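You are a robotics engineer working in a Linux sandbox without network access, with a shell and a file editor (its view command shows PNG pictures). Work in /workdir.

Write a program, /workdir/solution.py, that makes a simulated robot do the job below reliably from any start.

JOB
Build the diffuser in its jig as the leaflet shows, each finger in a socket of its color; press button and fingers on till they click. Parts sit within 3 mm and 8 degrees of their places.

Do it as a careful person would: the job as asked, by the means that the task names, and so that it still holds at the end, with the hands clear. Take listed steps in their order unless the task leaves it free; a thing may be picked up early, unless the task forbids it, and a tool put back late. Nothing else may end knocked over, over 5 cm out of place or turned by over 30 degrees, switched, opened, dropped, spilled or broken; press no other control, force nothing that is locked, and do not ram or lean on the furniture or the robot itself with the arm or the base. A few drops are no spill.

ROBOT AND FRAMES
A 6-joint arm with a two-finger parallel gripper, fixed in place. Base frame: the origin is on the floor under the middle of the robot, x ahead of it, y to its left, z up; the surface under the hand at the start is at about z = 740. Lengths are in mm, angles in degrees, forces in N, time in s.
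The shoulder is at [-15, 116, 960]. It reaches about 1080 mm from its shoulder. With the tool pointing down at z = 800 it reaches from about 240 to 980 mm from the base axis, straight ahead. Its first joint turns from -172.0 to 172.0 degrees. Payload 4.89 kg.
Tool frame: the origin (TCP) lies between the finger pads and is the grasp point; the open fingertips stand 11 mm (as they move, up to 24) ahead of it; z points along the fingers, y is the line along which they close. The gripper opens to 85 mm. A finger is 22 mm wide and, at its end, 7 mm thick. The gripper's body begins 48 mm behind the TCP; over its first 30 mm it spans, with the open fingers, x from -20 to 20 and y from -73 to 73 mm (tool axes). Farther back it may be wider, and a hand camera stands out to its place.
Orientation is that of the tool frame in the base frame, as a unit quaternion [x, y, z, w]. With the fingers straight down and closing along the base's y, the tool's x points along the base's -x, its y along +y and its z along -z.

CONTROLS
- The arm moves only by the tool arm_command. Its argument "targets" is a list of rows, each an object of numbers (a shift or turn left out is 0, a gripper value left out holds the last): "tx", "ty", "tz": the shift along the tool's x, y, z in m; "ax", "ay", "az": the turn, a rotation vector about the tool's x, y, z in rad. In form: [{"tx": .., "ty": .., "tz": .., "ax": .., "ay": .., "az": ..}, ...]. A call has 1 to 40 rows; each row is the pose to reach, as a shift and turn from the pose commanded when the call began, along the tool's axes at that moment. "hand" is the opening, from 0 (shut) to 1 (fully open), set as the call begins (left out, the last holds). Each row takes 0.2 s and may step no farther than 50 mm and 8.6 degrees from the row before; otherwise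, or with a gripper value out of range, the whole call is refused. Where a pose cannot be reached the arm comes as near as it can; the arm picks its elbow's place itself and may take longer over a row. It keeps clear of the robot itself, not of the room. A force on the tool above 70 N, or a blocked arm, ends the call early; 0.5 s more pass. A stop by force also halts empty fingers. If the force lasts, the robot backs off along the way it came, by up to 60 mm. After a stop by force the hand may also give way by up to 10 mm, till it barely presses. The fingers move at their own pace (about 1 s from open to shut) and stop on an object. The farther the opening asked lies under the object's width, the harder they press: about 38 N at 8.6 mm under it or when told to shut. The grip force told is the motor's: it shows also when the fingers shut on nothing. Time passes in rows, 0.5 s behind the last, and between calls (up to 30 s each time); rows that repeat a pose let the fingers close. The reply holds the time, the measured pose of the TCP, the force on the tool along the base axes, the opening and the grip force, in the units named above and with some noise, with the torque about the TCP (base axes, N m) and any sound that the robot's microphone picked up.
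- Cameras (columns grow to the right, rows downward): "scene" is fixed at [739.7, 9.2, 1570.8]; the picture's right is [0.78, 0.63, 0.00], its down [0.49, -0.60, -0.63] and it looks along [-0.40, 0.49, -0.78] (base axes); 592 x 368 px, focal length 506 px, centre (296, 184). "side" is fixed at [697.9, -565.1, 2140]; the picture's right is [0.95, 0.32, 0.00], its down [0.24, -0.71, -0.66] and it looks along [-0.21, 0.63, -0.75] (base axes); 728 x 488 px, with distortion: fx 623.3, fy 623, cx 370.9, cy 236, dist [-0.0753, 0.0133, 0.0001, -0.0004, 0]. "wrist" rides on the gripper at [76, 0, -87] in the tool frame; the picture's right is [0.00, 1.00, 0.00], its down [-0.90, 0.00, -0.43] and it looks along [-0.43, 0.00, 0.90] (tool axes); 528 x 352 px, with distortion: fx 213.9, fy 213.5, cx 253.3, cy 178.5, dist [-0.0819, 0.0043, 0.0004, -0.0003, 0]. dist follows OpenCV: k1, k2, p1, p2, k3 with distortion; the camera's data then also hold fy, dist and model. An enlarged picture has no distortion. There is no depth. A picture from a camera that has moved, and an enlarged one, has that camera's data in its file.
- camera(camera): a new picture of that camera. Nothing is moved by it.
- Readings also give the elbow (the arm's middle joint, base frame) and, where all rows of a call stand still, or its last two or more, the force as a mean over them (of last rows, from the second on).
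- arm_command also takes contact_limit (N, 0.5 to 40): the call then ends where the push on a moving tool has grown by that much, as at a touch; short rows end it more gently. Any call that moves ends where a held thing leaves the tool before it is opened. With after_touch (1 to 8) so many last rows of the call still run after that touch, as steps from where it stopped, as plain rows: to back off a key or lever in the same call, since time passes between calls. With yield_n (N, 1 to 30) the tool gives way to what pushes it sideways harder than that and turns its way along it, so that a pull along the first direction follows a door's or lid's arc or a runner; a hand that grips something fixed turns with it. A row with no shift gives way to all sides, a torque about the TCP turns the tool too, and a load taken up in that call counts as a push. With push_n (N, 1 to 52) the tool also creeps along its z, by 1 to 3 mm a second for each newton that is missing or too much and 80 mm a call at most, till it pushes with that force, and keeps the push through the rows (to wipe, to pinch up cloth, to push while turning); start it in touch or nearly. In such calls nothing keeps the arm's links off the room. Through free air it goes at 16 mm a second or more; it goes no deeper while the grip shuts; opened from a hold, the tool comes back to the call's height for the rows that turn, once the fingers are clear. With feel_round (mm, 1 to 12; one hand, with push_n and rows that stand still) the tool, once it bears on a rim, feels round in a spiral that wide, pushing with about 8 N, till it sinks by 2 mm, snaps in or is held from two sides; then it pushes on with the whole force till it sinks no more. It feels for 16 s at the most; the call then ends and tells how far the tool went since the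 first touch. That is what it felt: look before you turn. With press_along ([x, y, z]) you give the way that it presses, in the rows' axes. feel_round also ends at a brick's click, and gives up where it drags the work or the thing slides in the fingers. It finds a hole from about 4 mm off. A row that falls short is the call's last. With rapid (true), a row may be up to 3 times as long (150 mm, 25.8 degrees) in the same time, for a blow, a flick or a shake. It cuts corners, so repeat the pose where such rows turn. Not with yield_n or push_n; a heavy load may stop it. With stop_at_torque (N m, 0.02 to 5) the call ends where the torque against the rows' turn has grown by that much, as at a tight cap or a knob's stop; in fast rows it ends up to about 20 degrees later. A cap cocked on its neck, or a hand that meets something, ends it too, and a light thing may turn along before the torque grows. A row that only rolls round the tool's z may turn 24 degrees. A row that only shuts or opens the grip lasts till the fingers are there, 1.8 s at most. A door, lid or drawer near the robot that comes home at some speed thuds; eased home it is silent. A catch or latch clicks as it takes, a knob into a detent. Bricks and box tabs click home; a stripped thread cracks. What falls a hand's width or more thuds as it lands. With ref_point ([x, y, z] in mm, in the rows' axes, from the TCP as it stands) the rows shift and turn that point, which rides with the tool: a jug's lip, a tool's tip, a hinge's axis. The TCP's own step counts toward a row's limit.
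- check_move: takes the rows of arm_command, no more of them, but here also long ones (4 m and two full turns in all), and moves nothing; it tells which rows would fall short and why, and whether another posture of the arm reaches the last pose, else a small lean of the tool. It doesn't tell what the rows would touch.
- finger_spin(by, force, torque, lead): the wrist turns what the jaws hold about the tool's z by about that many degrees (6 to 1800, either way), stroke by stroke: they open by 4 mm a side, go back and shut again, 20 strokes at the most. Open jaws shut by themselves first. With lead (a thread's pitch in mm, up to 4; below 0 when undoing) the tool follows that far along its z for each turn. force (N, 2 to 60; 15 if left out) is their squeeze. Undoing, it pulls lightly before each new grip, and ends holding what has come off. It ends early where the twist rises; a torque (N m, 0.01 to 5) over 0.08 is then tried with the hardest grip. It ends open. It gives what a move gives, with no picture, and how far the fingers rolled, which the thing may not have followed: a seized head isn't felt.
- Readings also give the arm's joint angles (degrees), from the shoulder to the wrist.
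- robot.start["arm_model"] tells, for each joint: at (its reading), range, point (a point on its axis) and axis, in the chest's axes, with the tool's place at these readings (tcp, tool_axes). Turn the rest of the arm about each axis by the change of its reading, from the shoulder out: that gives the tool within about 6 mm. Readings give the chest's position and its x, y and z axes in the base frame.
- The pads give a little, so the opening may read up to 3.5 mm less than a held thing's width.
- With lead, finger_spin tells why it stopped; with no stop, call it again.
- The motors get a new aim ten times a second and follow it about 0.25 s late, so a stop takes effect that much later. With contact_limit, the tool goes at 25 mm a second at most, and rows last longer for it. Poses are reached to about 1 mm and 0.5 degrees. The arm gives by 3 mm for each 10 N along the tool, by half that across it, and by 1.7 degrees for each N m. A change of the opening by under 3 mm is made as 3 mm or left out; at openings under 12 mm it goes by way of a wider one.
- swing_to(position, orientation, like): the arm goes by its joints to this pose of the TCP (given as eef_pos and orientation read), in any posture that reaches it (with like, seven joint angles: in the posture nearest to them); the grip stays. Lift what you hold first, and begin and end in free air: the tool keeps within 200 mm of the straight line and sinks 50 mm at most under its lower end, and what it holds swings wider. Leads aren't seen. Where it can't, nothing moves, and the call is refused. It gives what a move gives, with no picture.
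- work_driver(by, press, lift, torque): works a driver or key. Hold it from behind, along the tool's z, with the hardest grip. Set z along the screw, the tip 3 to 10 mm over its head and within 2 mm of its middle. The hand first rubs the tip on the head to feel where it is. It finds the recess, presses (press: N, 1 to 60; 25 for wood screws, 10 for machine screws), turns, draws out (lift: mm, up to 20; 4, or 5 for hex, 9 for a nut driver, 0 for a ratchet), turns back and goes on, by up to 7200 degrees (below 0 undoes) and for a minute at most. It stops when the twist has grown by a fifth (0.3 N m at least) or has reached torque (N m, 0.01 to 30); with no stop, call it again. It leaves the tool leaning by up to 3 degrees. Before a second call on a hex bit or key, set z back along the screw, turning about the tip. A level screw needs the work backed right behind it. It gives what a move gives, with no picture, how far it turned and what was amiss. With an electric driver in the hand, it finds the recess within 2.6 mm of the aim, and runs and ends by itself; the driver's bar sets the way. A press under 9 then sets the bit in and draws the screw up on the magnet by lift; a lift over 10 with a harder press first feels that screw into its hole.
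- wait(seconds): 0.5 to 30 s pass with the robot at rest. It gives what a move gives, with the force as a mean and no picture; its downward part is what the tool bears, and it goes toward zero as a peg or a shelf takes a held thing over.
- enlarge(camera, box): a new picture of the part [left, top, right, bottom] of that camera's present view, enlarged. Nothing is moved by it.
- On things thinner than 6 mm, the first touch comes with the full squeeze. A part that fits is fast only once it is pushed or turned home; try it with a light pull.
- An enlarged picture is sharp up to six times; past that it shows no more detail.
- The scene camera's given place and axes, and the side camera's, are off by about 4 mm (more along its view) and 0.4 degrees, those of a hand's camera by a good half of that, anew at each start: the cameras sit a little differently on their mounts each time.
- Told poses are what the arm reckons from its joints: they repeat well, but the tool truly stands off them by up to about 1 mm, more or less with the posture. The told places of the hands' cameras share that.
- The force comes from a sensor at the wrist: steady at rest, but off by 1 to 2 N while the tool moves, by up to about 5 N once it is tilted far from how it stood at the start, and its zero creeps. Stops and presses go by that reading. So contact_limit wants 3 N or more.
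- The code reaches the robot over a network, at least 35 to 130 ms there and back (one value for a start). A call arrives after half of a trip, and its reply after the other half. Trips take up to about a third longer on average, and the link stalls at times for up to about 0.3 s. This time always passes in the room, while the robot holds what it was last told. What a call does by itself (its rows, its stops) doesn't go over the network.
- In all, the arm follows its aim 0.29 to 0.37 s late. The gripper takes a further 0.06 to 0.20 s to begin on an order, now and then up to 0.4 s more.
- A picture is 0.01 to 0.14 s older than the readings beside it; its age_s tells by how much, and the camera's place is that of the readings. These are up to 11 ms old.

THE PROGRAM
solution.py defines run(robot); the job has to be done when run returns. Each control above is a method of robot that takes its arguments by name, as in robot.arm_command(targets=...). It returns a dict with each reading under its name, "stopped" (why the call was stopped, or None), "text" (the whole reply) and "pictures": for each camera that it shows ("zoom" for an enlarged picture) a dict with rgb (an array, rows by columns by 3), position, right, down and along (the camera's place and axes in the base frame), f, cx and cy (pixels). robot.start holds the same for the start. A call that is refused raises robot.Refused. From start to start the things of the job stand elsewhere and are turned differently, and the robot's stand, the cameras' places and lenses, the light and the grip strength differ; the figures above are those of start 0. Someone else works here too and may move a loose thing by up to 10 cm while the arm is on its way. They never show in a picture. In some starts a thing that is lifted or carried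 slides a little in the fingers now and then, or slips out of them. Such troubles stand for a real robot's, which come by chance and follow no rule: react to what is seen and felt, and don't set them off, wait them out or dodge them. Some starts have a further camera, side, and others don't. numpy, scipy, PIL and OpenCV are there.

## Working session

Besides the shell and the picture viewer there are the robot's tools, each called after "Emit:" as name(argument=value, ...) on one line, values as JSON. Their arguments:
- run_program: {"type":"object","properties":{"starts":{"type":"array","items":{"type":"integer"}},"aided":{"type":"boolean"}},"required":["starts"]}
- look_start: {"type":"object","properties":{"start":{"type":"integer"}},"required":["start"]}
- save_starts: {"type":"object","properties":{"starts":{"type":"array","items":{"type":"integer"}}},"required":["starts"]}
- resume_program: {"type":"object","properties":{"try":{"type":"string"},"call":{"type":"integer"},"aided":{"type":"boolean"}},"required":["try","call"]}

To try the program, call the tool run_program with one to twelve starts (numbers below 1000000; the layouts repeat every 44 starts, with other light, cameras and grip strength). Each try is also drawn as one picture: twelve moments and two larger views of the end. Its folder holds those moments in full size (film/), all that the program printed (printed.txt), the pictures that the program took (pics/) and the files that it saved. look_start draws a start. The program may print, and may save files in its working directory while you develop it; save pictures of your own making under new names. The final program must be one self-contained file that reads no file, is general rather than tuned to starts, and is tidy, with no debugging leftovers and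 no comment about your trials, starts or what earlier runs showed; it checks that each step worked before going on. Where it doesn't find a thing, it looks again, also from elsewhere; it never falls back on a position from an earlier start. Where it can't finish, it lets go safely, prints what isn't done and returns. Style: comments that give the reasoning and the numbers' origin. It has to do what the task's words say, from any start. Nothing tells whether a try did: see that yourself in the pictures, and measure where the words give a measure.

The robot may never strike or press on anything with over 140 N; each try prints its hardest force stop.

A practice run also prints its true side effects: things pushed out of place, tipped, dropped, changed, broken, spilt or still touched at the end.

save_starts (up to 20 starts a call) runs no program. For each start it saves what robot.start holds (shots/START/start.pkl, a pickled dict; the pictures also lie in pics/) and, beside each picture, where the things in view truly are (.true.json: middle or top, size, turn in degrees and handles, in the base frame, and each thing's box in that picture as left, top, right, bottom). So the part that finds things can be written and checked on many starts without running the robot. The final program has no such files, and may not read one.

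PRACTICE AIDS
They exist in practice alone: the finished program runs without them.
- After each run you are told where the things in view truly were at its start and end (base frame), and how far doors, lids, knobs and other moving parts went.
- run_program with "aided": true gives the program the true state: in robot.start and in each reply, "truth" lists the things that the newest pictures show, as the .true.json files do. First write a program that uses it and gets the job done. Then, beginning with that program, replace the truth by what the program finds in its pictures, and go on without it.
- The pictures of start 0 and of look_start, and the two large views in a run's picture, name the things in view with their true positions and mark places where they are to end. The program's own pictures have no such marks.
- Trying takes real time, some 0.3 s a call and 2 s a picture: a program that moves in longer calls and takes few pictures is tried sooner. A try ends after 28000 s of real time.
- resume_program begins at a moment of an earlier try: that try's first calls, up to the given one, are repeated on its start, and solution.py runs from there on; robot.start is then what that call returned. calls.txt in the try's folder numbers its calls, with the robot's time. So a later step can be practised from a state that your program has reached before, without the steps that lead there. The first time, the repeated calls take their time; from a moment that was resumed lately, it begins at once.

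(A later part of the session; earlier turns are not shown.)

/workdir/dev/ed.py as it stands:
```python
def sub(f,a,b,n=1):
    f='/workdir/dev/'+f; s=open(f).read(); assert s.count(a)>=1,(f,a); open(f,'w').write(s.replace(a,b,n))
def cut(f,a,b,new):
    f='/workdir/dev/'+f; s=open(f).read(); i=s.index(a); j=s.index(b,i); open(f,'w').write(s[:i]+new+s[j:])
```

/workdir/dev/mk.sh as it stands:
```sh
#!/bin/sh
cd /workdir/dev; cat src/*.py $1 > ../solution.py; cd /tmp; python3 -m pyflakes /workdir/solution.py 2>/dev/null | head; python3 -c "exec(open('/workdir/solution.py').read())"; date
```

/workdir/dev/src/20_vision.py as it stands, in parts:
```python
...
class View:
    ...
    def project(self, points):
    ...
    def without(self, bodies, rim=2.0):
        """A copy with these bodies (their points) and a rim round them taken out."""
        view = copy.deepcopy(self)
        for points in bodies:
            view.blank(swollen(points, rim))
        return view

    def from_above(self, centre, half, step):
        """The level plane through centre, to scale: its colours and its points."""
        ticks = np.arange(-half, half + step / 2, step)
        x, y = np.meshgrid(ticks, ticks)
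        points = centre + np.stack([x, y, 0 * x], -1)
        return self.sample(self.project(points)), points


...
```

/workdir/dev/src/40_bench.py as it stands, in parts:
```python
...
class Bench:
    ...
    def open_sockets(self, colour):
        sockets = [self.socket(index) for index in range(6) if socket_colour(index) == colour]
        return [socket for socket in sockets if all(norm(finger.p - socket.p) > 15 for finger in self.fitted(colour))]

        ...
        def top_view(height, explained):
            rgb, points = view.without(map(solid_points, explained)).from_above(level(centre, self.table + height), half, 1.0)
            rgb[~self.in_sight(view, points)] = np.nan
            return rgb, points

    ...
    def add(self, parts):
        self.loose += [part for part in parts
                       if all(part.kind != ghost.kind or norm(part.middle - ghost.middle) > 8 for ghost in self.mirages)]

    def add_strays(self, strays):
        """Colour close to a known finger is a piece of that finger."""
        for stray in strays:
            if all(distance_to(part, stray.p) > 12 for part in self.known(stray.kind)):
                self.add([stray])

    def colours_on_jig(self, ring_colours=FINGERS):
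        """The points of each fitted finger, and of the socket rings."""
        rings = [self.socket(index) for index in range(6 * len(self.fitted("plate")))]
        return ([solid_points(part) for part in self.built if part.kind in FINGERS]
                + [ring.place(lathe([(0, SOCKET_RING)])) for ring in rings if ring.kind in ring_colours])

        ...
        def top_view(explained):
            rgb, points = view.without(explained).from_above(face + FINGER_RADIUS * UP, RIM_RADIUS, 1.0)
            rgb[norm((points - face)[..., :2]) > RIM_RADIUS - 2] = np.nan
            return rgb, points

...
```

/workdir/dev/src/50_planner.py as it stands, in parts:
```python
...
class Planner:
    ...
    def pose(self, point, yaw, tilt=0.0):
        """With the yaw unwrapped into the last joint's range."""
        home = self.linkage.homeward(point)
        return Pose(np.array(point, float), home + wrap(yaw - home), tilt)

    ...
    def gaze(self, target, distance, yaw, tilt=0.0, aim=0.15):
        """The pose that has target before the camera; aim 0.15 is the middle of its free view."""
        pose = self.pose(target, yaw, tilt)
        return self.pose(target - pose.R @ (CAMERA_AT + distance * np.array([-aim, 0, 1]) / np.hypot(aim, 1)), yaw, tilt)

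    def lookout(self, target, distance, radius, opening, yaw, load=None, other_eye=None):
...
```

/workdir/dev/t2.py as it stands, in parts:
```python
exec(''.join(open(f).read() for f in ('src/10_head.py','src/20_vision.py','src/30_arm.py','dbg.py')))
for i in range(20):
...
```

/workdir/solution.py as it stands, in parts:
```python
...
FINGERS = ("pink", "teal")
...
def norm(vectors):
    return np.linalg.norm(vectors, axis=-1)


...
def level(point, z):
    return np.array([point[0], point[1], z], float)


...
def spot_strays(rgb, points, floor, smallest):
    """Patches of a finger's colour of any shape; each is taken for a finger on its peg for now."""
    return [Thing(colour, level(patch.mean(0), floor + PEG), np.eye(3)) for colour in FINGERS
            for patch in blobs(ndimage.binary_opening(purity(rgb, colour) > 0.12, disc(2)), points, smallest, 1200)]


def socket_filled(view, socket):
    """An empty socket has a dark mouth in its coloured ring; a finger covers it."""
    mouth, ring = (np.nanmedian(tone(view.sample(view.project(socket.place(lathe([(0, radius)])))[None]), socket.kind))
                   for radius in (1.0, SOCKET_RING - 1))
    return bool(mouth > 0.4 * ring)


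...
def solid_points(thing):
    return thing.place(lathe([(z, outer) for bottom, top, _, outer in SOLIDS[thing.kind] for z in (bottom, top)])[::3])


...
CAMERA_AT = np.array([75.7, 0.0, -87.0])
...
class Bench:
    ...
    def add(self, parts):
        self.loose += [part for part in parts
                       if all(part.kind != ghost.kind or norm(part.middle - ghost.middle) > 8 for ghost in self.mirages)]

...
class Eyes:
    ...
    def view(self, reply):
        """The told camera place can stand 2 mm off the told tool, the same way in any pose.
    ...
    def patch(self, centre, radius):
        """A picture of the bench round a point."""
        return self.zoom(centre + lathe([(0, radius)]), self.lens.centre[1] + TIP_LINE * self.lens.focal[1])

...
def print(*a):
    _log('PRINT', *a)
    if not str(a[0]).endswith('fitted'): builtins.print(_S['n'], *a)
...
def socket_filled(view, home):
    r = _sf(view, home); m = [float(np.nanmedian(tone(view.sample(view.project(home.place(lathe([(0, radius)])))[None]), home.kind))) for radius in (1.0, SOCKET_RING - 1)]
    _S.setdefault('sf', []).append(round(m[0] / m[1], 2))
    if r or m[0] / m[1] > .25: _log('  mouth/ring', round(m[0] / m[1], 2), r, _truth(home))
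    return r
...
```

Emit:
run_program(starts=[95,99,98,100,101,102], aided=true)

```text
start 95: the program ran to its end; ended at 1481 s after 879 calls; force stops 0; side effects: none; picture: runs/024_start95/film.png
truly, at the start (base frame, mm): air baffle middle [611.0, 635.0, 752.0], turned -55.0 degrees; face plate middle [388.0, 715.0, 751.0], turned -132.0 degrees; center button middle [327.0, 406.0, 749.0], turned -164.0 degrees; long finger middle [528.0, 358.0, 747.0], turned -13.0 degrees; long finger middle [573.0, 689.0, 747.0], turned 59.0 degrees; long finger middle [670.0, 547.0, 747.0], turned -180.0 degrees; short finger middle [324.0, 539.0, 747.0], turned 135.0 degrees; short finger middle [466.0, 478.0, 747.0], turned 105.0 degrees; short finger middle [415.0, 540.0, 747.0], turned 151.0 degrees; diffuser bowl middle [491.0, 590.0, 796.0], turned -45.0 degrees; lamp lens middle [214.0, 687.0, 753.0], turned -45.0 degrees
truly, at the end (base frame, mm): air baffle middle [492.0, 590.0, 809.0], turned -51.0 degrees; face plate middle [491.0, 591.0, 830.0], turned -166.0 degrees; center button middle [491.0, 590.0, 850.0], turned -166.0 degrees; long finger middle [463.0, 563.0, 842.0], turned 68.0 degrees; long finger middle [481.0, 629.0, 842.0], turned -112.0 degrees; long finger middle [530.0, 580.0, 842.0], turned -60.0 degrees; short finger middle [301.0, 760.0, 747.0], turned 97.0 degrees; short finger middle [501.0, 552.0, 836.0], turned 109.0 degrees; short finger middle [520.0, 619.0, 836.0], turned -58.0 degrees; diffuser bowl middle [491.0, 590.0, 796.0], turned -45.0 degrees; red gift box lid flap middle [485.0, 257.0, 741.0], turned to -0.0 degrees (shut 90.0, open 0.0); lamp lens middle [214.0, 687.0, 753.0], turned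 -45.0 degrees; medium roller middle [265.0, 738.0, 771.0], turned -45.0 degrees; red gift box lid middle [545.0, 197.0, 741.0], turned to -0.0 degrees (shut 90.0, open 0.0); red gift box right lid wing middle [620.0, 276.0, 741.0], turned to 0.0 degrees (shut 90.0, open 0.0); red gift box left lid wing middle [467.0, 123.0, 741.0], turned to 0.0 degrees (shut 90.0, open 0.0)
truly, parts that move: red gift box right lid wing turns from 90 (shut) to 0 (open) degrees: 0 at the start, 0 to 0 on the way, 0 at the end; red gift box lid flap turns from 90 (shut) to 0 (open) degrees: -0 at the start, -0 to -0 on the way, -0 at the end; red gift box lid turns from 90 (shut) to 0 (open) degrees: -0 at the start, -0 to -0 on the way, -0 at the end; red gift box right back ear turns from 90 (shut) to 0 (open) degrees: 0 at the start, 0 to 0 on the way, 0 at the end; red gift box back wall turns from 90 (shut) to 0 (open) degrees: -0 at the start, -0 to -0 on the way, -0 at the end; red gift box left lid wing turns from 90 (shut) to 0 (open) degrees: 0 at the start, 0 to 0 on the way, 0 at the end; red gift box left back ear turns from 90 (shut) to 0 (open) degrees: 0 at the start, 0 to 0 on the way, 0 at the end; red gift box right side turns from 90 (shut) to 0 (open) degrees: -0 at the start, -0 to -0 on the way, -0 at the end
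212 DROP pink [ -13. -198.  131.] tilt 95
216 trying again: the long finger slipped out of the hand
248 DROP pink [-34.  20. 124.] tilt 0
252 trying again: the long finger slipped out of the hand
285 DROP teal [   4. -207.   28.] tilt 90
289 trying again: the short finger slipped out of the hand
353 DROP teal [ 174. -101.   93.] tilt 0
357 trying again: the short finger slipped out of the hand
452 DROP teal [123. -99.  93.] tilt 23
456 trying again: the short finger slipped out of the hand
572 trying again: no short finger was found
606 trying again: no short finger was found
640 trying again: no short finger was found
674 trying again: no short finger was found
708 trying again: no short finger was found
742 trying again: no short finger was found
776 trying again: no short finger was found
810 trying again: no short finger was found
844 trying again: no short finger was found
878 trying again: no short finger was found
878 Stopped: a step failed ten times. Not fitted: short finger.

start 99: the program ran to its end; ended at 904 s after 519 calls; force stops 0; side effects: none; picture: runs/024_start99/film.png
truly, at the start (base frame, mm): air baffle middle [170.0, 630.0, 752.0], turned 11.0 degrees; face plate middle [324.0, 840.0, 751.0], turned -41.0 degrees; center button middle [574.0, 557.0, 749.0], turned -122.0 degrees; long finger middle [286.0, 631.0, 747.0], turned -100.0 degrees; long finger middle [338.0, 651.0, 747.0], turned -92.0 degrees; long finger middle [560.0, 692.0, 747.0], turned 163.0 degrees; short finger middle [638.0, 629.0, 747.0], turned 6.0 degrees; short finger middle [487.0, 816.0, 747.0], turned 142.0 degrees; short finger middle [235.0, 740.0, 747.0], turned 21.0 degrees
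truly, at the end (base frame, mm): air baffle middle [421.0, 732.0, 809.0], turned -5.0 degrees; face plate middle [420.0, 732.0, 830.0], turned -44.0 degrees; center button middle [421.0, 732.0, 850.0], turned -104.0 degrees; long finger middle [393.0, 703.0, 842.0], turned 169.0 degrees; long finger middle [459.0, 722.0, 842.0], turned 139.0 degrees; long finger middle [409.0, 770.0, 842.0], turned 171.0 degrees; short finger middle [448.0, 761.0, 836.0], turned 88.0 degrees; short finger middle [431.0, 693.0, 836.0], turned 35.0 degrees; short finger middle [381.0, 741.0, 836.0], turned 25.0 degrees; diffuser bowl middle [421.0, 732.0, 796.0], turned -44.0 degrees; red gift box lid flap middle [414.0, 399.0, 741.0], turned to -0.0 degrees (shut 90.0, open 0.0); lamp lens middle [143.0, 828.0, 753.0], turned -45.0 degrees; medium roller middle [194.0, 879.0, 771.0], turned -45.0 degrees; red gift box lid middle [475.0, 338.0, 741.0], turned to -0.0 degrees (shut 90.0, open 0.0); red gift box right lid wing middle [549.0, 417.0, 741.0], turned to 0.0 degrees (shut 90.0, open 0.0); heat dial middle [99.0, 872.0, 748.0], turned -5.0 degrees
truly, parts that move: red gift box right lid wing turns from 90 (shut) to 0 (open) degrees: 0 at the start, 0 to 0 on the way, 0 at the end; red gift box lid flap turns from 90 (shut) to 0 (open) degrees: -0 at the start, -0 to -0 on the way, -0 at the end; red gift box right back ear turns from 90 (shut) to 0 (open) degrees: 0 at the start, 0 to 0 on the way, 0 at the end; red gift box lid turns from 90 (shut) to 0 (open) degrees: -0 at the start, -0 to -0 on the way, -0 at the end; red gift box back wall turns from 90 (shut) to 0 (open) degrees: -0 at the start, -0 to -0 on the way, -0 at the end; red gift box left lid wing turns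 from 90 (shut) to 0 (open) degrees: 0 at the start, 0 to 0 on the way, 0 at the end
61 trying again: the face plate slipped out of the hand
126 DROP pink [ 21.  29. 153.] tilt 0
130 trying again: the long finger slipped out of the hand
173 DROP pink [  -9. -174.   40.] tilt 95
177 trying again: the long finger slipped out of the hand
210 DROP pink [ 35.  21. 125.] tilt 0
214 trying again: the long finger slipped out of the hand
276 trying again: the long finger slipped out of the hand
292 DROP pink [ 70. -82. 132.] tilt 95
296 trying again: the long finger slipped out of the hand
325 DROP pink [-36.  18. 124.] tilt 0
329 trying again: the long finger slipped out of the hand
359 DROP teal [ -4. 107. 161.] tilt 90
363 trying again: the short finger slipped out of the hand

start 98: the program ran to its end; ended at 812 s after 503 calls; force stops 0; side effects: none; picture: runs/024_start98/film.png
truly, at the start (base frame, mm): air baffle middle [325.0, 404.0, 752.0], turned 4.0 degrees; face plate middle [383.0, 775.0, 751.0], turned -42.0 degrees; center button middle [310.0, 613.0, 749.0], turned 81.0 degrees; long finger middle [596.0, 396.0, 747.0], turned -44.0 degrees; long finger middle [625.0, 648.0, 747.0], turned 34.0 degrees; long finger middle [573.0, 591.0, 747.0], turned 150.0 degrees; short finger middle [513.0, 734.0, 747.0], turned 179.0 degrees; short finger middle [286.0, 704.0, 747.0], turned 25.0 degrees; short finger middle [679.0, 506.0, 747.0], turned -122.0 degrees; red gift box lid flap middle [450.0, 293.0, 741.0], turned to -0.0 degrees (shut 90.0, open 0.0); red gift box lid middle [510.0, 232.0, 741.0], turned to -0.0 degrees (shut 90.0, open 0.0); red gift box left lid wing middle [432.0, 158.0, 741.0], turned to 0.0 degrees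 (shut 90.0, open 0.0); red gift box right lid wing middle [584.0, 311.0, 741.0], turned to 0.0 degrees (shut 90.0, open 0.0); diffuser bowl middle [456.0, 626.0, 796.0], turned -45.0 degrees; red gift box back wall middle [574.0, 169.0, 741.0], turned to -0.0 degrees (shut 90.0, open 0.0); red gift box left back ear middle [491.0, 82.0, 741.0], turned to 0.0 degrees (shut 90.0, open 0.0)
truly, at the end (base frame, mm): air baffle middle [456.0, 625.0, 809.0], turned 7.0 degrees; face plate middle [457.0, 625.0, 830.0], turned -44.0 degrees; center button middle [456.0, 625.0, 850.0], turned 73.0 degrees; long finger middle [430.0, 596.0, 842.0], turned 94.0 degrees; long finger middle [496.0, 616.0, 842.0], turned -20.0 degrees; long finger middle [446.0, 664.0, 842.0], turned 138.0 degrees; short finger middle [418.0, 635.0, 836.0], turned 10.0 degrees; short finger middle [485.0, 654.0, 836.0], turned 106.0 degrees; short finger middle [468.0, 587.0, 836.0], turned 131.0 degrees; diffuser bowl middle [456.0, 625.0, 796.0], turned -42.0 degrees; red gift box lid flap middle [450.0, 293.0, 741.0], turned to -0.0 degrees (shut 90.0, open 0.0); lamp lens middle [179.0, 722.0, 753.0], turned -45.0 degrees; medium roller middle [229.0, 773.0, 771.0], turned -45.0 degrees; red gift box lid middle [510.0, 232.0, 741.0], turned to -0.0 degrees (shut 90.0, open 0.0); red gift box right lid wing middle [584.0, 311.0, 741.0], turned to 0.0 degrees (shut 90.0, open 0.0); red gift box left lid wing middle [432.0, 158.0, 741.0], turned to 0.0 degrees (shut 90.0, open 0.0)
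truly, parts that move: red gift box lid flap turns from 90 (shut) to 0 (open) degrees: -0 at the start, -0 to -0 on the way, -0 at the end; red gift box lid turns from 90 (shut) to 0 (open) degrees: -0 at the start, -0 to -0 on the way, -0 at the end; red gift box left lid wing turns from 90 (shut) to 0 (open) degrees: 0 at the start, 0 to 0 on the way, 0 at the end; red gift box right lid wing turns from 90 (shut) to 0 (open) degrees: 0 at the start, 0 to 0 on the way, 0 at the end; red gift box back wall turns from 90 (shut) to 0 (open) degrees: -0 at the start, -0 to -0 on the way, -0 at the end; red gift box left back ear turns from 90 (shut) to 0 (open) degrees: 0 at the start, 0 to 0 on the way, 0 at the end; red gift box right back ear turns from 90 (shut) to 0 (open) degrees: 0 at the start, 0 to 0 on the way, 0 at the end; red gift box right side turns from 90 (shut) to 0 (open) degrees: -0 at the start, -0 to -0 on the way, -0 at the end
145 trying again: the long finger is no longer where it was
262 DROP teal [-178.  -74.  130.] tilt 90
266 trying again: the short finger slipped out of the hand
374 DROP teal [  90. -154.   37.] tilt 45
378 trying again: the short finger slipped out of the hand
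408 DROP teal [157. -82.  65.] tilt 0
412 trying again: the short finger slipped out of the hand
439 DROP teal [   5. -204.   40.] tilt 90
443 trying again: the short finger slipped out of the hand
475 DROP teal [-34. -21. 125.] tilt 0
479 trying again: the short finger slipped out of the hand

start 100: the program ran to its end; ended at 753 s after 453 calls; force stops 0; side effects: none; picture: runs/024_start100/film.png
truly, at the start (base frame, mm): air baffle middle [303.0, 749.0, 752.0], turned -106.0 degrees; face plate middle [421.0, 792.0, 751.0], turned -40.0 degrees; center button middle [450.0, 506.0, 749.0], turned 92.0 degrees; long finger middle [706.0, 482.0, 747.0], turned 0.0 degrees; long finger middle [473.0, 452.0, 747.0], turned 130.0 degrees; long finger middle [409.0, 594.0, 747.0], turned -147.0 degrees; short finger middle [375.0, 534.0, 747.0], turned 50.0 degrees; short finger middle [267.0, 658.0, 747.0], turned 60.0 degrees; short finger middle [323.0, 650.0, 747.0], turned -56.0 degrees
truly, at the end (base frame, mm): air baffle middle [491.0, 661.0, 809.0], turned -164.0 degrees; face plate middle [492.0, 661.0, 830.0], turned -45.0 degrees; center button middle [492.0, 661.0, 850.0], turned 68.0 degrees; long finger middle [481.0, 699.0, 842.0], turned 137.0 degrees; long finger middle [464.0, 632.0, 842.0], turned -138.0 degrees; long finger middle [530.0, 651.0, 842.0], turned -44.0 degrees; short finger middle [453.0, 671.0, 836.0], turned 105.0 degrees; short finger middle [520.0, 689.0, 836.0], turned 91.0 degrees; short finger middle [502.0, 622.0, 836.0], turned -151.0 degrees; diffuser bowl middle [492.0, 661.0, 796.0], turned -43.0 degrees; red gift box lid flap middle [485.0, 330.0, 742.0], turned to 0.1 degrees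 (shut 90.0, open 0.0); lamp lens middle [214.0, 758.0, 753.0], turned -45.0 degrees; medium roller middle [265.0, 809.0, 771.0], turned -45.0 degrees; red gift box lid middle [545.0, 269.0, 741.0], turned to -0.0 degrees (shut 90.0, open 0.0); red gift box right lid wing middle [619.0, 348.0, 742.0], turned to 0.0 degrees (shut 90.0, open 0.0); red gift box left lid wing middle [467.0, 195.0, 742.0], turned to 0.0 degrees (shut 90.0, open 0.0)
truly, parts that move: red gift box right lid wing turns from 90 (shut) to 0 (open) degrees: 0 at the start, 0 to 0 on the way, 0 at the end; red gift box lid flap turns from 90 (shut) to 0 (open) degrees: -0 at the start, -0 to 0.1 on the way, 0.1 at the end; red gift box right back ear turns from 90 (shut) to 0 (open) degrees: 0 at the start, 0 to 0 on the way, 0 at the end; red gift box lid turns from 90 (shut) to 0 (open) degrees: -0 at the start, -0 to -0 on the way, -0 at the end; red gift box back wall turns from 90 (shut) to 0 (open) degrees: -0 at the start, -0 to -0 on the way, -0 at the end; red gift box left lid wing turns from 90 (shut) to 0 (open) degrees: 0 at the start, 0 to 0 on the way, 0 at the end; red gift box right side turns from 90 (shut) to 0 (open) degrees: -0 at the start, -0 to -0 on the way, -0 at the end
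115 DROP pink [ 87. -27. 112.] tilt 0
119 trying again: the long finger slipped out of the hand
353 DROP teal [174. -99.  71.] tilt 0
357 trying again: the short finger slipped out of the hand

start 101: the program ran to its end; ended at 1002 s after 581 calls; force stops 0; side effects: none; picture: runs/024_start101/film.png
truly, at the start (base frame, mm): air baffle middle [334.0, 524.0, 752.0], turned -125.0 degrees; face plate middle [456.0, 713.0, 751.0], turned -54.0 degrees; center button middle [516.0, 431.0, 749.0], turned -75.0 degrees; long finger middle [404.0, 602.0, 747.0], turned -123.0 degrees; long finger middle [440.0, 543.0, 747.0], turned 178.0 degrees; long finger middle [753.0, 416.0, 747.0], turned 150.0 degrees; short finger middle [601.0, 495.0, 747.0], turned 128.0 degrees; short finger middle [644.0, 540.0, 747.0], turned 8.0 degrees; short finger middle [416.0, 457.0, 747.0], turned 139.0 degrees; red gift box left lid wing middle [538.0, 123.0, 741.0], turned to 0.0 degrees (shut 90.0, open 0.0); red gift box left back ear middle [597.0, 47.0, 741.0], turned to 0.0 degrees (shut 90.0, open 0.0); red gift box lid middle [616.0, 197.0, 741.0], turned to -0.0 degrees (shut 90.0, open 0.0); red gift box back wall middle [680.0, 133.0, 741.0], turned to -0.0 degrees (shut 90.0, open 0.0); red gift box left side middle [662.0, -19.0, 741.0], turned to -0.0 degrees (shut 90.0, open 0.0); red gift box lid flap middle [556.0, 257.0, 741.0], turned to -0.0 degrees (shut 90.0, open 0.0); red gift box middle [747.0, 66.0, 741.0], turned 45.0 degrees
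truly, at the end (base frame, mm): air baffle middle [562.0, 591.0, 809.0], turned -138.0 degrees; face plate middle [562.0, 590.0, 830.0], turned -46.0 degrees; center button middle [562.0, 590.0, 850.0], turned -109.0 degrees; long finger middle [552.0, 629.0, 842.0], turned 119.0 degrees; long finger middle [533.0, 562.0, 842.0], turned -63.0 degrees; long finger middle [600.0, 579.0, 842.0], turned -4.0 degrees; short finger middle [590.0, 618.0, 836.0], turned -122.0 degrees; short finger middle [523.0, 601.0, 836.0], turned -24.0 degrees; short finger middle [571.0, 551.0, 836.0], turned 37.0 degrees; diffuser bowl middle [562.0, 590.0, 796.0], turned -45.0 degrees; red gift box lid flap middle [556.0, 257.0, 741.0], turned to -0.0 degrees (shut 90.0, open 0.0); lamp lens middle [285.0, 687.0, 753.0], turned -45.0 degrees; medium roller middle [336.0, 738.0, 771.0], turned -45.0 degrees; red gift box lid middle [616.0, 197.0, 741.0], turned to -0.0 degrees (shut 90.0, open 0.0); red gift box right lid wing middle [690.0, 276.0, 741.0], turned to 0.0 degrees (shut 90.0, open 0.0); red gift box left lid wing middle [538.0, 123.0, 741.0], turned to 0.0 degrees (shut 90.0, open 0.0)
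truly, parts that move: red gift box left lid wing turns from 90 (shut) to 0 (open) degrees: 0 at the start, 0 to 0 on the way, 0 at the end; red gift box left back ear turns from 90 (shut) to 0 (open) degrees: 0 at the start, 0 to 0 on the way, 0 at the end; red gift box lid turns from 90 (shut) to 0 (open) degrees: -0 at the start, -0 to -0 on the way, -0 at the end; red gift box back wall turns from 90 (shut) to 0 (open) degrees: -0 at the start, -0 to -0 on the way, -0 at the end; red gift box left side turns from 90 (shut) to 0 (open) degrees: -0 at the start, -0 to -0 on the way, -0 at the end; red gift box lid flap turns from 90 (shut) to 0 (open) degrees: -0 at the start, -0 to -0 on the way, -0 at the end; red gift box right lid wing turns from 90 (shut) to 0 (open) degrees: 0 at the start, 0 to 0 on the way, 0 at the end; red gift box right back ear turns from 90 (shut) to 0 (open) degrees: 0 at the start, 0 to 0 on the way, 0 at the end
77 trying again: the centre button is no longer where it was
128 DROP pink [ -1. -11. 157.] tilt 0
132 trying again: the long finger slipped out of the hand
146 DROP pink [  1. -29. 141.] tilt 88
150 trying again: the long finger slipped out of the hand
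276 trying again: the long finger slipped out of the hand
394 DROP teal [ 148. -117.   44.] tilt 15
398 trying again: the short finger slipped out of the hand
465 DROP teal [ 68. -27. 130.] tilt 90
469 trying again: the short finger slipped out of the hand
518 DROP teal [ 60.   5. 149.] tilt 0
522 trying again: the short finger slipped out of the hand

start 102: the program ran to its end; ended at 924 s after 521 calls; force stops 0; side effects: none; picture: runs/024_start102/film.png
truly, at the start (base frame, mm): air baffle middle [208.0, 632.0, 752.0], turned -53.0 degrees; face plate middle [390.0, 825.0, 751.0], turned -134.0 degrees; center button middle [385.0, 626.0, 749.0], turned 11.0 degrees; long finger middle [582.0, 673.0, 747.0], turned 90.0 degrees; long finger middle [659.0, 655.0, 747.0], turned 133.0 degrees; long finger middle [260.0, 763.0, 747.0], turned -140.0 degrees; short finger middle [545.0, 536.0, 760.0], turned -86.0 degrees; short finger middle [565.0, 730.0, 747.0], turned 21.0 degrees; short finger middle [415.0, 544.0, 747.0], turned -73.0 degrees
truly, at the end (base frame, mm): air baffle middle [456.0, 696.0, 809.0], turned -66.0 degrees; face plate middle [456.0, 696.0, 830.0], turned -164.0 degrees; center button middle [457.0, 696.0, 850.0], turned 11.0 degrees; long finger middle [445.0, 735.0, 842.0], turned 148.0 degrees; long finger middle [428.0, 667.0, 842.0], turned -52.0 degrees; long finger middle [495.0, 687.0, 842.0], turned -43.0 degrees; short finger middle [467.0, 658.0, 836.0], turned -20.0 degrees; short finger middle [484.0, 725.0, 836.0], turned 129.0 degrees; short finger middle [417.0, 706.0, 836.0], turned -56.0 degrees; diffuser bowl middle [457.0, 696.0, 796.0], turned -44.0 degrees; red gift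 box lid flap middle [450.0, 363.0, 741.0], turned to -0.0 degrees (shut 90.0, open 0.0); lamp lens middle [179.0, 793.0, 753.0], turned -45.0 degrees; medium roller middle [229.0, 844.0, 771.0], turned -45.0 degrees; red gift box lid middle [510.0, 303.0, 741.0], turned to -0.0 degrees (shut 90.0, open 0.0); red gift box right lid wing middle [584.0, 382.0, 741.0], turned to 0.0 degrees (shut 90.0, open 0.0); red gift box left lid wing middle [432.0, 229.0, 741.0], turned to 0.0 degrees (shut 90.0, open 0.0)
truly, parts that move: red gift box right lid wing turns from 90 (shut) to 0 (open) degrees: 0 at the start, 0 to 0 on the way, 0 at the end; red gift box lid flap turns from 90 (shut) to 0 (open) degrees: -0 at the start, -0 to -0 on the way, -0 at the end; red gift box lid turns from 90 (shut) to 0 (open) degrees: -0 at the start, -0 to -0 on the way, -0 at the end; red gift box right back ear turns from 90 (shut) to 0 (open) degrees: 0 at the start, 0 to 0 on the way, 0 at the end; red gift box back wall turns from 90 (shut) to 0 (open) degrees: -0 at the start, -0 to -0 on the way, -0 at the end; red gift box left lid wing turns from 90 (shut) to 0 (open) degrees: 0 at the start, 0 to 0 on the way, 0 at the end
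152 DROP pink [  79. -139.   38.] tilt 37
156 trying again: the long finger slipped out of the hand
186 DROP pink [ 69. -18. 130.] tilt 0
190 trying again: the long finger slipped out of the hand
346 DROP teal [  -9. -202.   40.] tilt 90
350 trying again: the short finger slipped out of the hand
363 DROP teal [ 148. -115.   44.] tilt 15
367 trying again: the short finger slipped out of the hand
395 DROP teal [125. -58. 114.] tilt 0
399 trying again: the short finger slipped out of the hand
413 DROP teal [ -1.  47. 166.] tilt 0
417 trying again: the short finger slipped out of the hand
454 trying again: the hand touched something on its way to the short finger
461 trying again: the hand touched something on its way to the short finger
```

View /workdir/runs/024_start95/film.png

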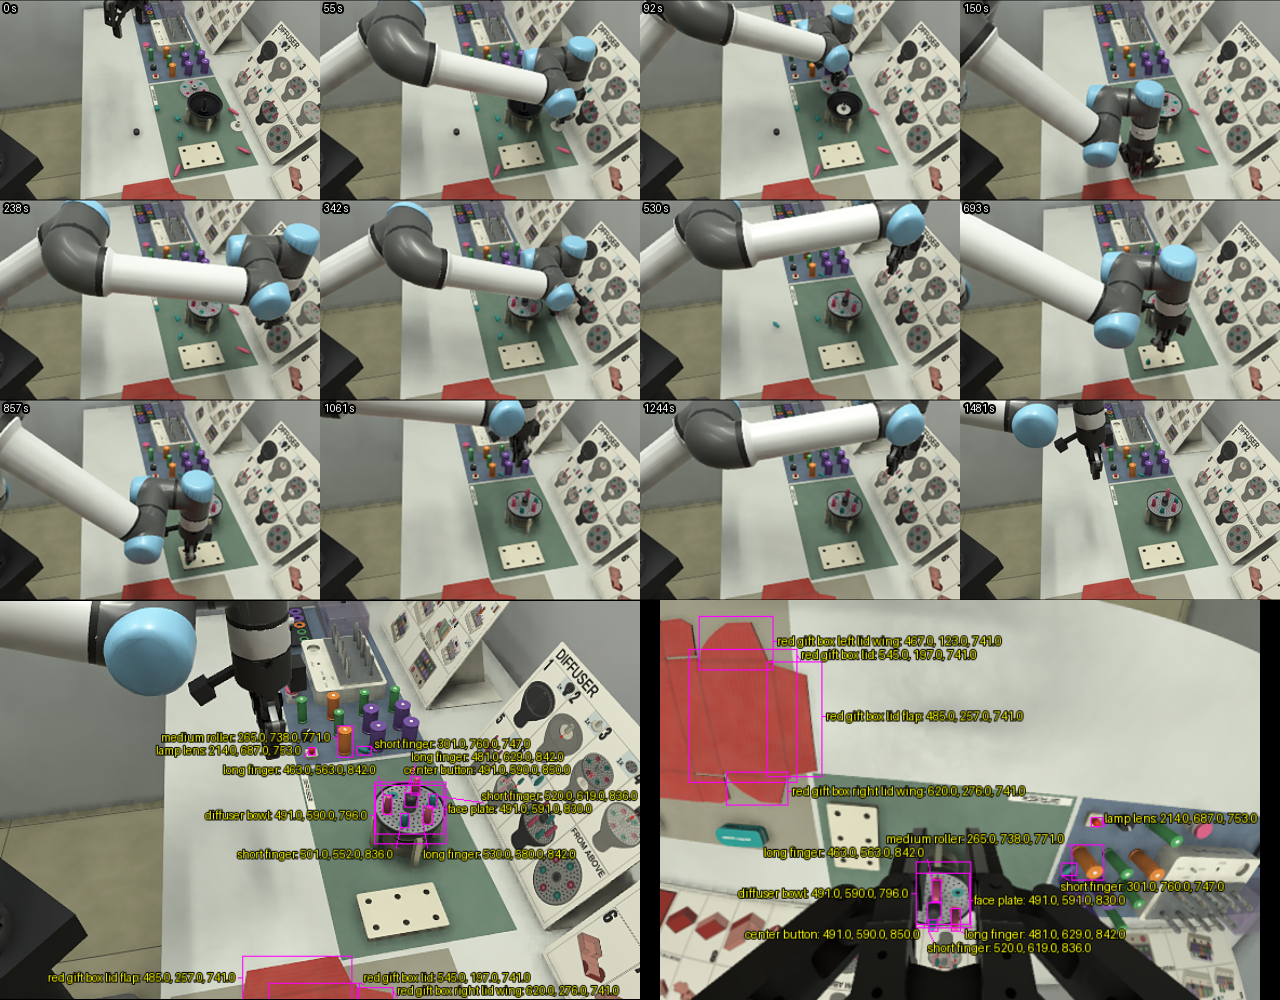

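```bash
cd /workdir/dev; ./lg 024_start102 417 475 170 | grep -v "mouth\|<bowl\|<plate" | awk '!/track/ || /m0.[89]|m1.0/' | head -60
```

```text
[417 734.2] PRINT trying again: the short finger slipped out of the hand
[417 734.2] fit_finger teal
[417 734.2] search teal
[417 734.2] survey [488.96 731.02 826.24]
[419 735.9] loose [('teal', 100, -94), ('teal', 10, 52)]
[421 738.7] loose [('teal', 100, -94), ('teal', 10, 52)]
[422 738.7] track <teal [498.91 725.29 834.25] ax[0. 0. 1.] x-0 m1.00> d [-1.1 -1.2 0. ] dax [0. 0.] true-own [ 0.1 -1.3 1.4] tilt 0 yaw 132.0
[422 738.7] study <teal [500.01 726.48 834.24] ax[0. 0. 1.] x0 m0.00> <teal [498.91 725.29 834.25] ax[0. 0. 1.] x-0 m1.00>
[424 743.0] track <teal [499.01 725.36 834.23] ax[-0. 0. 1.] x-0 m1.00> d [ 0.1 0.1 -0. ] dax [-0. 0.] true-own [-0. -1.4 1.4] tilt 0 yaw 132.0
[424 743.0] track <teal [499.04 725.35 833.92] ax[0. 0.01 1. ] x-0 m1.00> d [ 0. -0. -0.3] dax [0. 0.01] true-own [-0. -1.4 1.7] tilt 0 yaw 132.0
[424 743.0] track <teal [499.05 725.35 833.91] ax[0. 0.01 1. ] x50 m1.00> d [1.6 0.4 1.5] dax [-0.16 0. ] true-own [-0.1 -1.4 1.7] tilt 0 yaw 132.0
[424 743.0] track <teal [498.98 725.34 847.12] ax[ 0.02 -0. -1. ] x50 m0.80> d [-3.2 -0. 0.5] dax [0.28 0.02] true-own [-0.1 -1.3 5.2] tilt 0 yaw 132.0
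[424 743.0] track <teal [499.05 725.34 833.95] ax[-0. 0.01 1. ] x50 m1.00> d [ 0.4 -0. 3.5] dax [-0.26 0.01] true-own [-0. -1.4 1.7] tilt 0 yaw 132.0
[424 743.0] track <teal [499.06 725.33 833.91] ax[0. 0.01 1. ] x68 m1.00> d [-0.1 0.2 -0.5] dax [-0.21 0. ] true-own [-0.1 -1.4 1.7] tilt 0 yaw 132.0
[424 743.0] track <teal [498.8 725.25 847.99] ax[ 0.05 -0. -1. ] x67 m0.80> d [-3.4 -0.4 3.5] dax [0.24 0.04] true-own [-0.2 -1.2 4.3] tilt 0 yaw 132.0
[424 743.0] grip G(P([499.01 725.36 861.32] 231 0.0) open 25 way [ 0. 0. 36.])
[424 743.0] pick <teal [499.01 725.36 834.23] ax[-0. 0. 1.] x-0 m1.00>
[425 743.0] . {'hand': 0.29} [466.5, 757.7, 953.1] F [0.3, -0.6, -0.5] w 24.8 0.1 []
[427 748.7] track <teal [498.86 725.4 834.24] ax[-0. 0. 1.] x-0 m1.00> d [-0.1 0. 0. ] dax [-0. 0.] true-own [ 0.1 -1.4 1.4] tilt 0 yaw 132.0
[428 748.7] . {'contact_limit': 5.0} [499.3, 724.4, 861.1] F [0.1, 0.2, -0.3] w 24.8 0.1 []
[430 752.5] . {'hand': 0.0} [498.7, 725.3, 861.0] F [0.2, 0.6, 0.1] w 13.6 26.1 []
[431 755.9] plug_in
[433 757.8] loose [('teal', 100, -94)]
[435 759.9] track <teal [483.94 724.64 863.98] ax[-0.01 -0.01 1. ] x46 m1.00> d [ 0.1 -0.3 0.1] dax [-0.01 -0. ] true-own [ 0.1 -0.6 0.7] tilt 0 yaw 127.0
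[435 759.9] track <teal [483.94 724.64 863.99] ax[-0.01 -0.01 1. ] x46 m1.00> d [ 0.1 -0.3 0.2] dax [-0.01 -0. ] true-own [ 0.1 -0.6 0.7] tilt 0 yaw 127.0
[435 759.9] touch_down P([483.6 725.09 853.01] 226 0.1) 869.0101281011365
[437 761.9] . {'contact_limit': 5.0} [484.0, 725.2, 854.6] F [0.2, 0.0, 0.3] w 13.6 26.6 ['stopped in row 11']
[438 764.7] . {} [484.2, 725.5, 854.3] F [0.0, 1.0, 5.2] w 13.6 26.6 []
[439 766.1] . {} [484.3, 724.5, 853.9] F [0.1, 1.4, 5.5] w 13.6 27.3 []
[440 767.5] . {} [484.5, 724.5, 853.8] F [1.0, 0.6, 11.3] w 13.6 26.9 []
[441 768.9] . {} [484.8, 724.9, 852.9] F [-0.1, 0.2, 14.5] w 13.6 26.6 ['heard: snap']
[442 770.3] . {} [484.3, 724.5, 853.1] F [0.9, 1.3, 1.9] w 13.6 27.0 []
[442 771.9] true_up
[442 771.9] let_go 45
[443 771.9] . {'hand': 0.24} [484.1, 724.5, 852.1] F [0.5, 0.1, -0.5] w 20.9 0.1 []
[446 777.2] loose [('teal', 100, -94)]
[446 777.2] PRINT short finger fitted
[446 777.2] fit_finger teal
[448 780.6] loose [('teal', 100, -93)]
[449 780.6] track <teal [466.1 566.64 746.24] ax[-0.59 -0.81 0. ] x-128 m0.95> d [ 0. -0.3 0.6] dax [-0. 0.07] true-own [-1.2 -0.9 0.8] tilt 90 yaw -36.0
[449 780.6] grip G(P([456.34 563.41 764.33] 324 0.0) open 38 shift way [ 0. 0. 27.])
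[449 780.6] pick <teal [466.1 566.64 746.24] ax[-0.59 -0.81 0. ] x-128 m0.95>
[450 780.6] . {'hand': np.float64(0.44)} [487.5, 587.4, 899.4] F [0.4, 1.0, -0.2] w 37.7 0.0 []
[453 790.4] . {'contact_limit': 5.0} [457.0, 562.9, 774.0] F [0.3, 0.1, 0.9] w 37.9 0.1 ['stopped in row 6']
[454 793.8] PRINT trying again: the hand touched something on its way to the short finger
[454 793.8] fit_finger teal
[456 798.3] loose [('teal', 99, -94)]
[457 798.3] track <teal [466.03 567.13 746.24] ax[-0.59 -0.81 -0. ] x48 m0.92> d [ 0. -0.3 -0.1] dax [0. 0.07] true-own [-1.1 -1.4 0.8] tilt 90 yaw -36.0
[457 798.3] grip G(P([456.25 563.94 764.33] 144 0.0) open 38 shift way [ 0. 0. 27.])
[457 798.3] pick <teal [466.03 567.13 746.24] ax[-0.59 -0.81 -0. ] x48 m0.92>
[459 808.4] track <teal [465.84 566.67 746.25] ax[-0.59 -0.81 0. ] x-126 m1.00> d [-0. 0.1 0.5] dax [-0. 0.01] true-own [-0.9 -0.9 0.7] tilt 90 yaw -36.0
[460 808.4] . {'contact_limit': 5.0} [456.7, 563.7, 774.1] F [0.1, 0.2, 0.6] w 37.9 0.0 ['stopped in row 6']
[461 811.9] PRINT trying again: the hand touched something on its way to the short finger
[461 811.9] fit_finger teal
[463 816.9] loose [('teal', 100, -93)]
[464 816.9] track <teal [466.2 566.52 746.24] ax[-0.59 -0.81 -0. ] x54 m1.00> d [ 0. -0.8 0.5] dax [0. 0.06] true-own [-1.3 -0.8 0.8] tilt 90 yaw -36.0
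[464 816.9] grip G(P([458.43 562.47 765.34] 317 -6.0) open 39 shift way [ 0. 0. 27.])
[464 816.9] pick <teal [466.2 566.52 746.24] ax[-0.59 -0.81 -0. ] x54 m1.00>
[465 816.9] . {'hand': np.float64(0.46)} [492.5, 537.3, 899.4] F [0.5, 1.0, -0.8] w 37.7 0.2 []
[468 829.7] . {'contact_limit': 5.0} [458.8, 562.0, 765.0] F [0.1, 0.6, 0.3] w 37.7 0.1 []
```

```bash
cd /workdir/dev; sed -i 's/TRIALS/NUDGES/' src/80_job.py; ./mk.sh; python3 - <<'E'
import ast,re,collections
s=open('/workdir/solution.py').read(); t=ast.parse(s)
defs=set()
for n in ast.walk(t):
    if isinstance(n,(ast.FunctionDef,ast.ClassDef)): defs.add(n.name)
for n in t.body:
    if isinstance(n,ast.Assign):
        for x in ast.walk(n.targets[0]):
            if isinstance(x,ast.Name): defs.add(x.id)
    if isinstance(n,(ast.Import,ast.ImportFrom)): defs|={a.name for a in n.names}
used=collections.Counter()
for n in ast.walk(t):
    if isinstance(n,ast.Name) and isinstance(n.ctx,ast.Load): used[n.id]+=1
    if isinstance(n,ast.Attribute) and isinstance(n.ctx,ast.Load): used[n.attr]+=1
print('unused',[d for d in defs if not used[d]])
for f in ast.walk(t):
    if isinstance(f,ast.FunctionDef):
        st={x.id for x in ast.walk(f) if isinstance(x,ast.Name) and isinstance(x.ctx,ast.Store)}|{a.arg for a in f.args.args}
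        ld={x.id for x in ast.walk(f) if isinstance(x,ast.Name) and isinstance(x.ctx,ast.Load)}
        if st-ld-{'_','self'}: print(f.name,st-ld)
attrs={n.attr for n in ast.walk(t) if isinstance(n,ast.Attribute) and isinstance(n.ctx,ast.Store)}
print('attrs unused',[a for a in attrs if not used[a]])
for i,l in enumerate(s.splitlines(),1):
    if len(l)>120: print(i,len(l),l.strip()[:150])
print(len(s.splitlines()))
E
ls /workdir/runs | sed 's/.*start//' | awk '{print $1%44}' | sort -n | uniq -c | tr '\n' ';'
```

```text
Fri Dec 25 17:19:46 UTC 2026
unused ['numpy', '__init__']
attrs unused []
411 126 middle = least_squares(lambda p: np.concatenate([view.project(p) - patch.mean(0) for view, patch in zip(views, patches)]),
937 126 rgb, points = view.without(map(solid_points, explained)).from_above(level(centre, self.table + height), half, 1.0)
972 121 if all(part.kind != ghost.kind or norm(part.middle - ghost.middle) > 8 for ghost in self.mirages)]
1015 125 self.add_strays([socket for colour in FINGERS for socket in self.open_sockets(colour) if socket_filled(view, socket)]
1016 126 + spot_strays(*top_view(self.colours_on_jig() + [solid_points(part) for part in lying]), face[2], 40))
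1141 121 return self.pose(target - pose.R @ (CAMERA_AT + distance * np.array([-aim, 0, 1]) / np.hypot(aim, 1)), yaw, tilt)
1852 124 options = ((hole, self.arm.pose.yaw + turned) for turned in sorted(range(-180, 180, 15), key=abs) for hole in holes)
1900
      4 0;      3 1;      5 2;      4 3;      4 4;      4 5;      4 6;      9 7;      5 8;      2 9;      2 10;      5 11;      2 12;      2 13;      3 14;      1 15;      3 16;      3 17;      1 18;      1 19;
```

```bash
cd /workdir/dev; python3 - <<'E'
exec(open('/workdir/dev/ed.py').read())
sub('src/20_vision.py','''    middle = least_squares(lambda p: np.concatenate([view.project(p) - patch.mean(0) for view, patch in zip(views, patches)]),
                           rough.middle).x
''','''    means = np.array([patch.mean(0) for patch in patches])
    middle = least_squares(lambda p: np.ravel([view.project(p) for view in views] - means), rough.middle).x
''')
sub('src/40_bench.py','''            rgb, points = view.without(map(solid_points, explained)).from_above(level(centre, self.table + height), half, 1.0)
''','''            rest = view.without(map(solid_points, explained))
            rgb, points = rest.from_above(level(centre, self.table + height), half, 1.0)
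''')
sub('src/40_bench.py','''        self.loose += [part for part in parts
                       if all(part.kind != ghost.kind or norm(part.middle - ghost.middle) > 8 for ghost in self.mirages)]
''','''        for part in parts:
            if all(part.kind != ghost.kind or norm(part.middle - ghost.middle) > 8 for ghost in self.mirages):
                self.loose.append(part)
''')
sub('src/40_bench.py','''        self.add_strays([socket for colour in FINGERS for socket in self.open_sockets(colour) if socket_filled(view, socket)]
                        + spot_strays(*top_view(self.colours_on_jig() + [solid_points(part) for part in lying]), face[2], 40))
''','''        standing = [socket for colour in FINGERS for socket in self.open_sockets(colour) if socket_filled(view, socket)]
        rest = top_view(self.colours_on_jig() + [solid_points(part) for part in lying])
        self.add_strays(standing + spot_strays(*rest, face[2], 40))
''')
sub('src/50_planner.py','''        pose = self.pose(target, yaw, tilt)
        return self.pose(target - pose.R @ (CAMERA_AT + distance * np.array([-aim, 0, 1]) / np.hypot(aim, 1)), yaw, tilt)
''','''        in_view = CAMERA_AT + distance * np.array([-aim, 0, 1]) / np.hypot(aim, 1)
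        return self.pose(target - self.pose(target, yaw, tilt).R @ in_view, yaw, tilt)
''')
sub('src/80_job.py','''        options = ((hole, self.arm.pose.yaw + turned) for turned in sorted(range(-180, 180, 15), key=abs) for hole in holes)
''','''        options = ((hole, self.arm.pose.yaw + turned)
                   for turned in sorted(range(-180, 180, 15), key=abs) for hole in holes)
''')
E
./mk.sh; awk 'length>120' ../solution.py | wc -l; grep -n -i "start\b\|starts\|trial\|run \|runs\|debug\|earlier" ../solution.py | grep -v "robot.start\|def route\|start," | head -20
```

```text
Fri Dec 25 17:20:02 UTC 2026
0
290:        run = np.append(0, np.cumsum(norm(edges)))
341:        def gaps(trial):
342:            thing = guess.moved(trial)
346:        def errors(trial):
349:            gap, soft = gaps(trial)[real], span / 3
351:                             trial / freedom)
501:        window = tuple(slice(max(side.start - 5, 0), side.stop + 5) for side in window)
665:    def __init__(self, start):
666:        model = start["arm_model"]
667:        chest = np.array(start["chest position"], float)
746:        """Runs the poses; False if the arm was stopped or fell short on the way."""
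750:            heard = [line for line in self.reading["text"].splitlines() if line.startswith("heard")]
916:        start = points @ [1, 1j, 0]
917:        drift = (eye @ [1, 1j, 0] - start) / (eye[2] - points[..., 2])
918:        return np.any([abs(start + drift * (self.table + height - points[..., 2]) - centre @ [1, 1j, 0]) < radius
1736:        arm, start = self.arm, self.arm.pose.p
1740:            arm.slide(start - depth * UP, 1.3)
```

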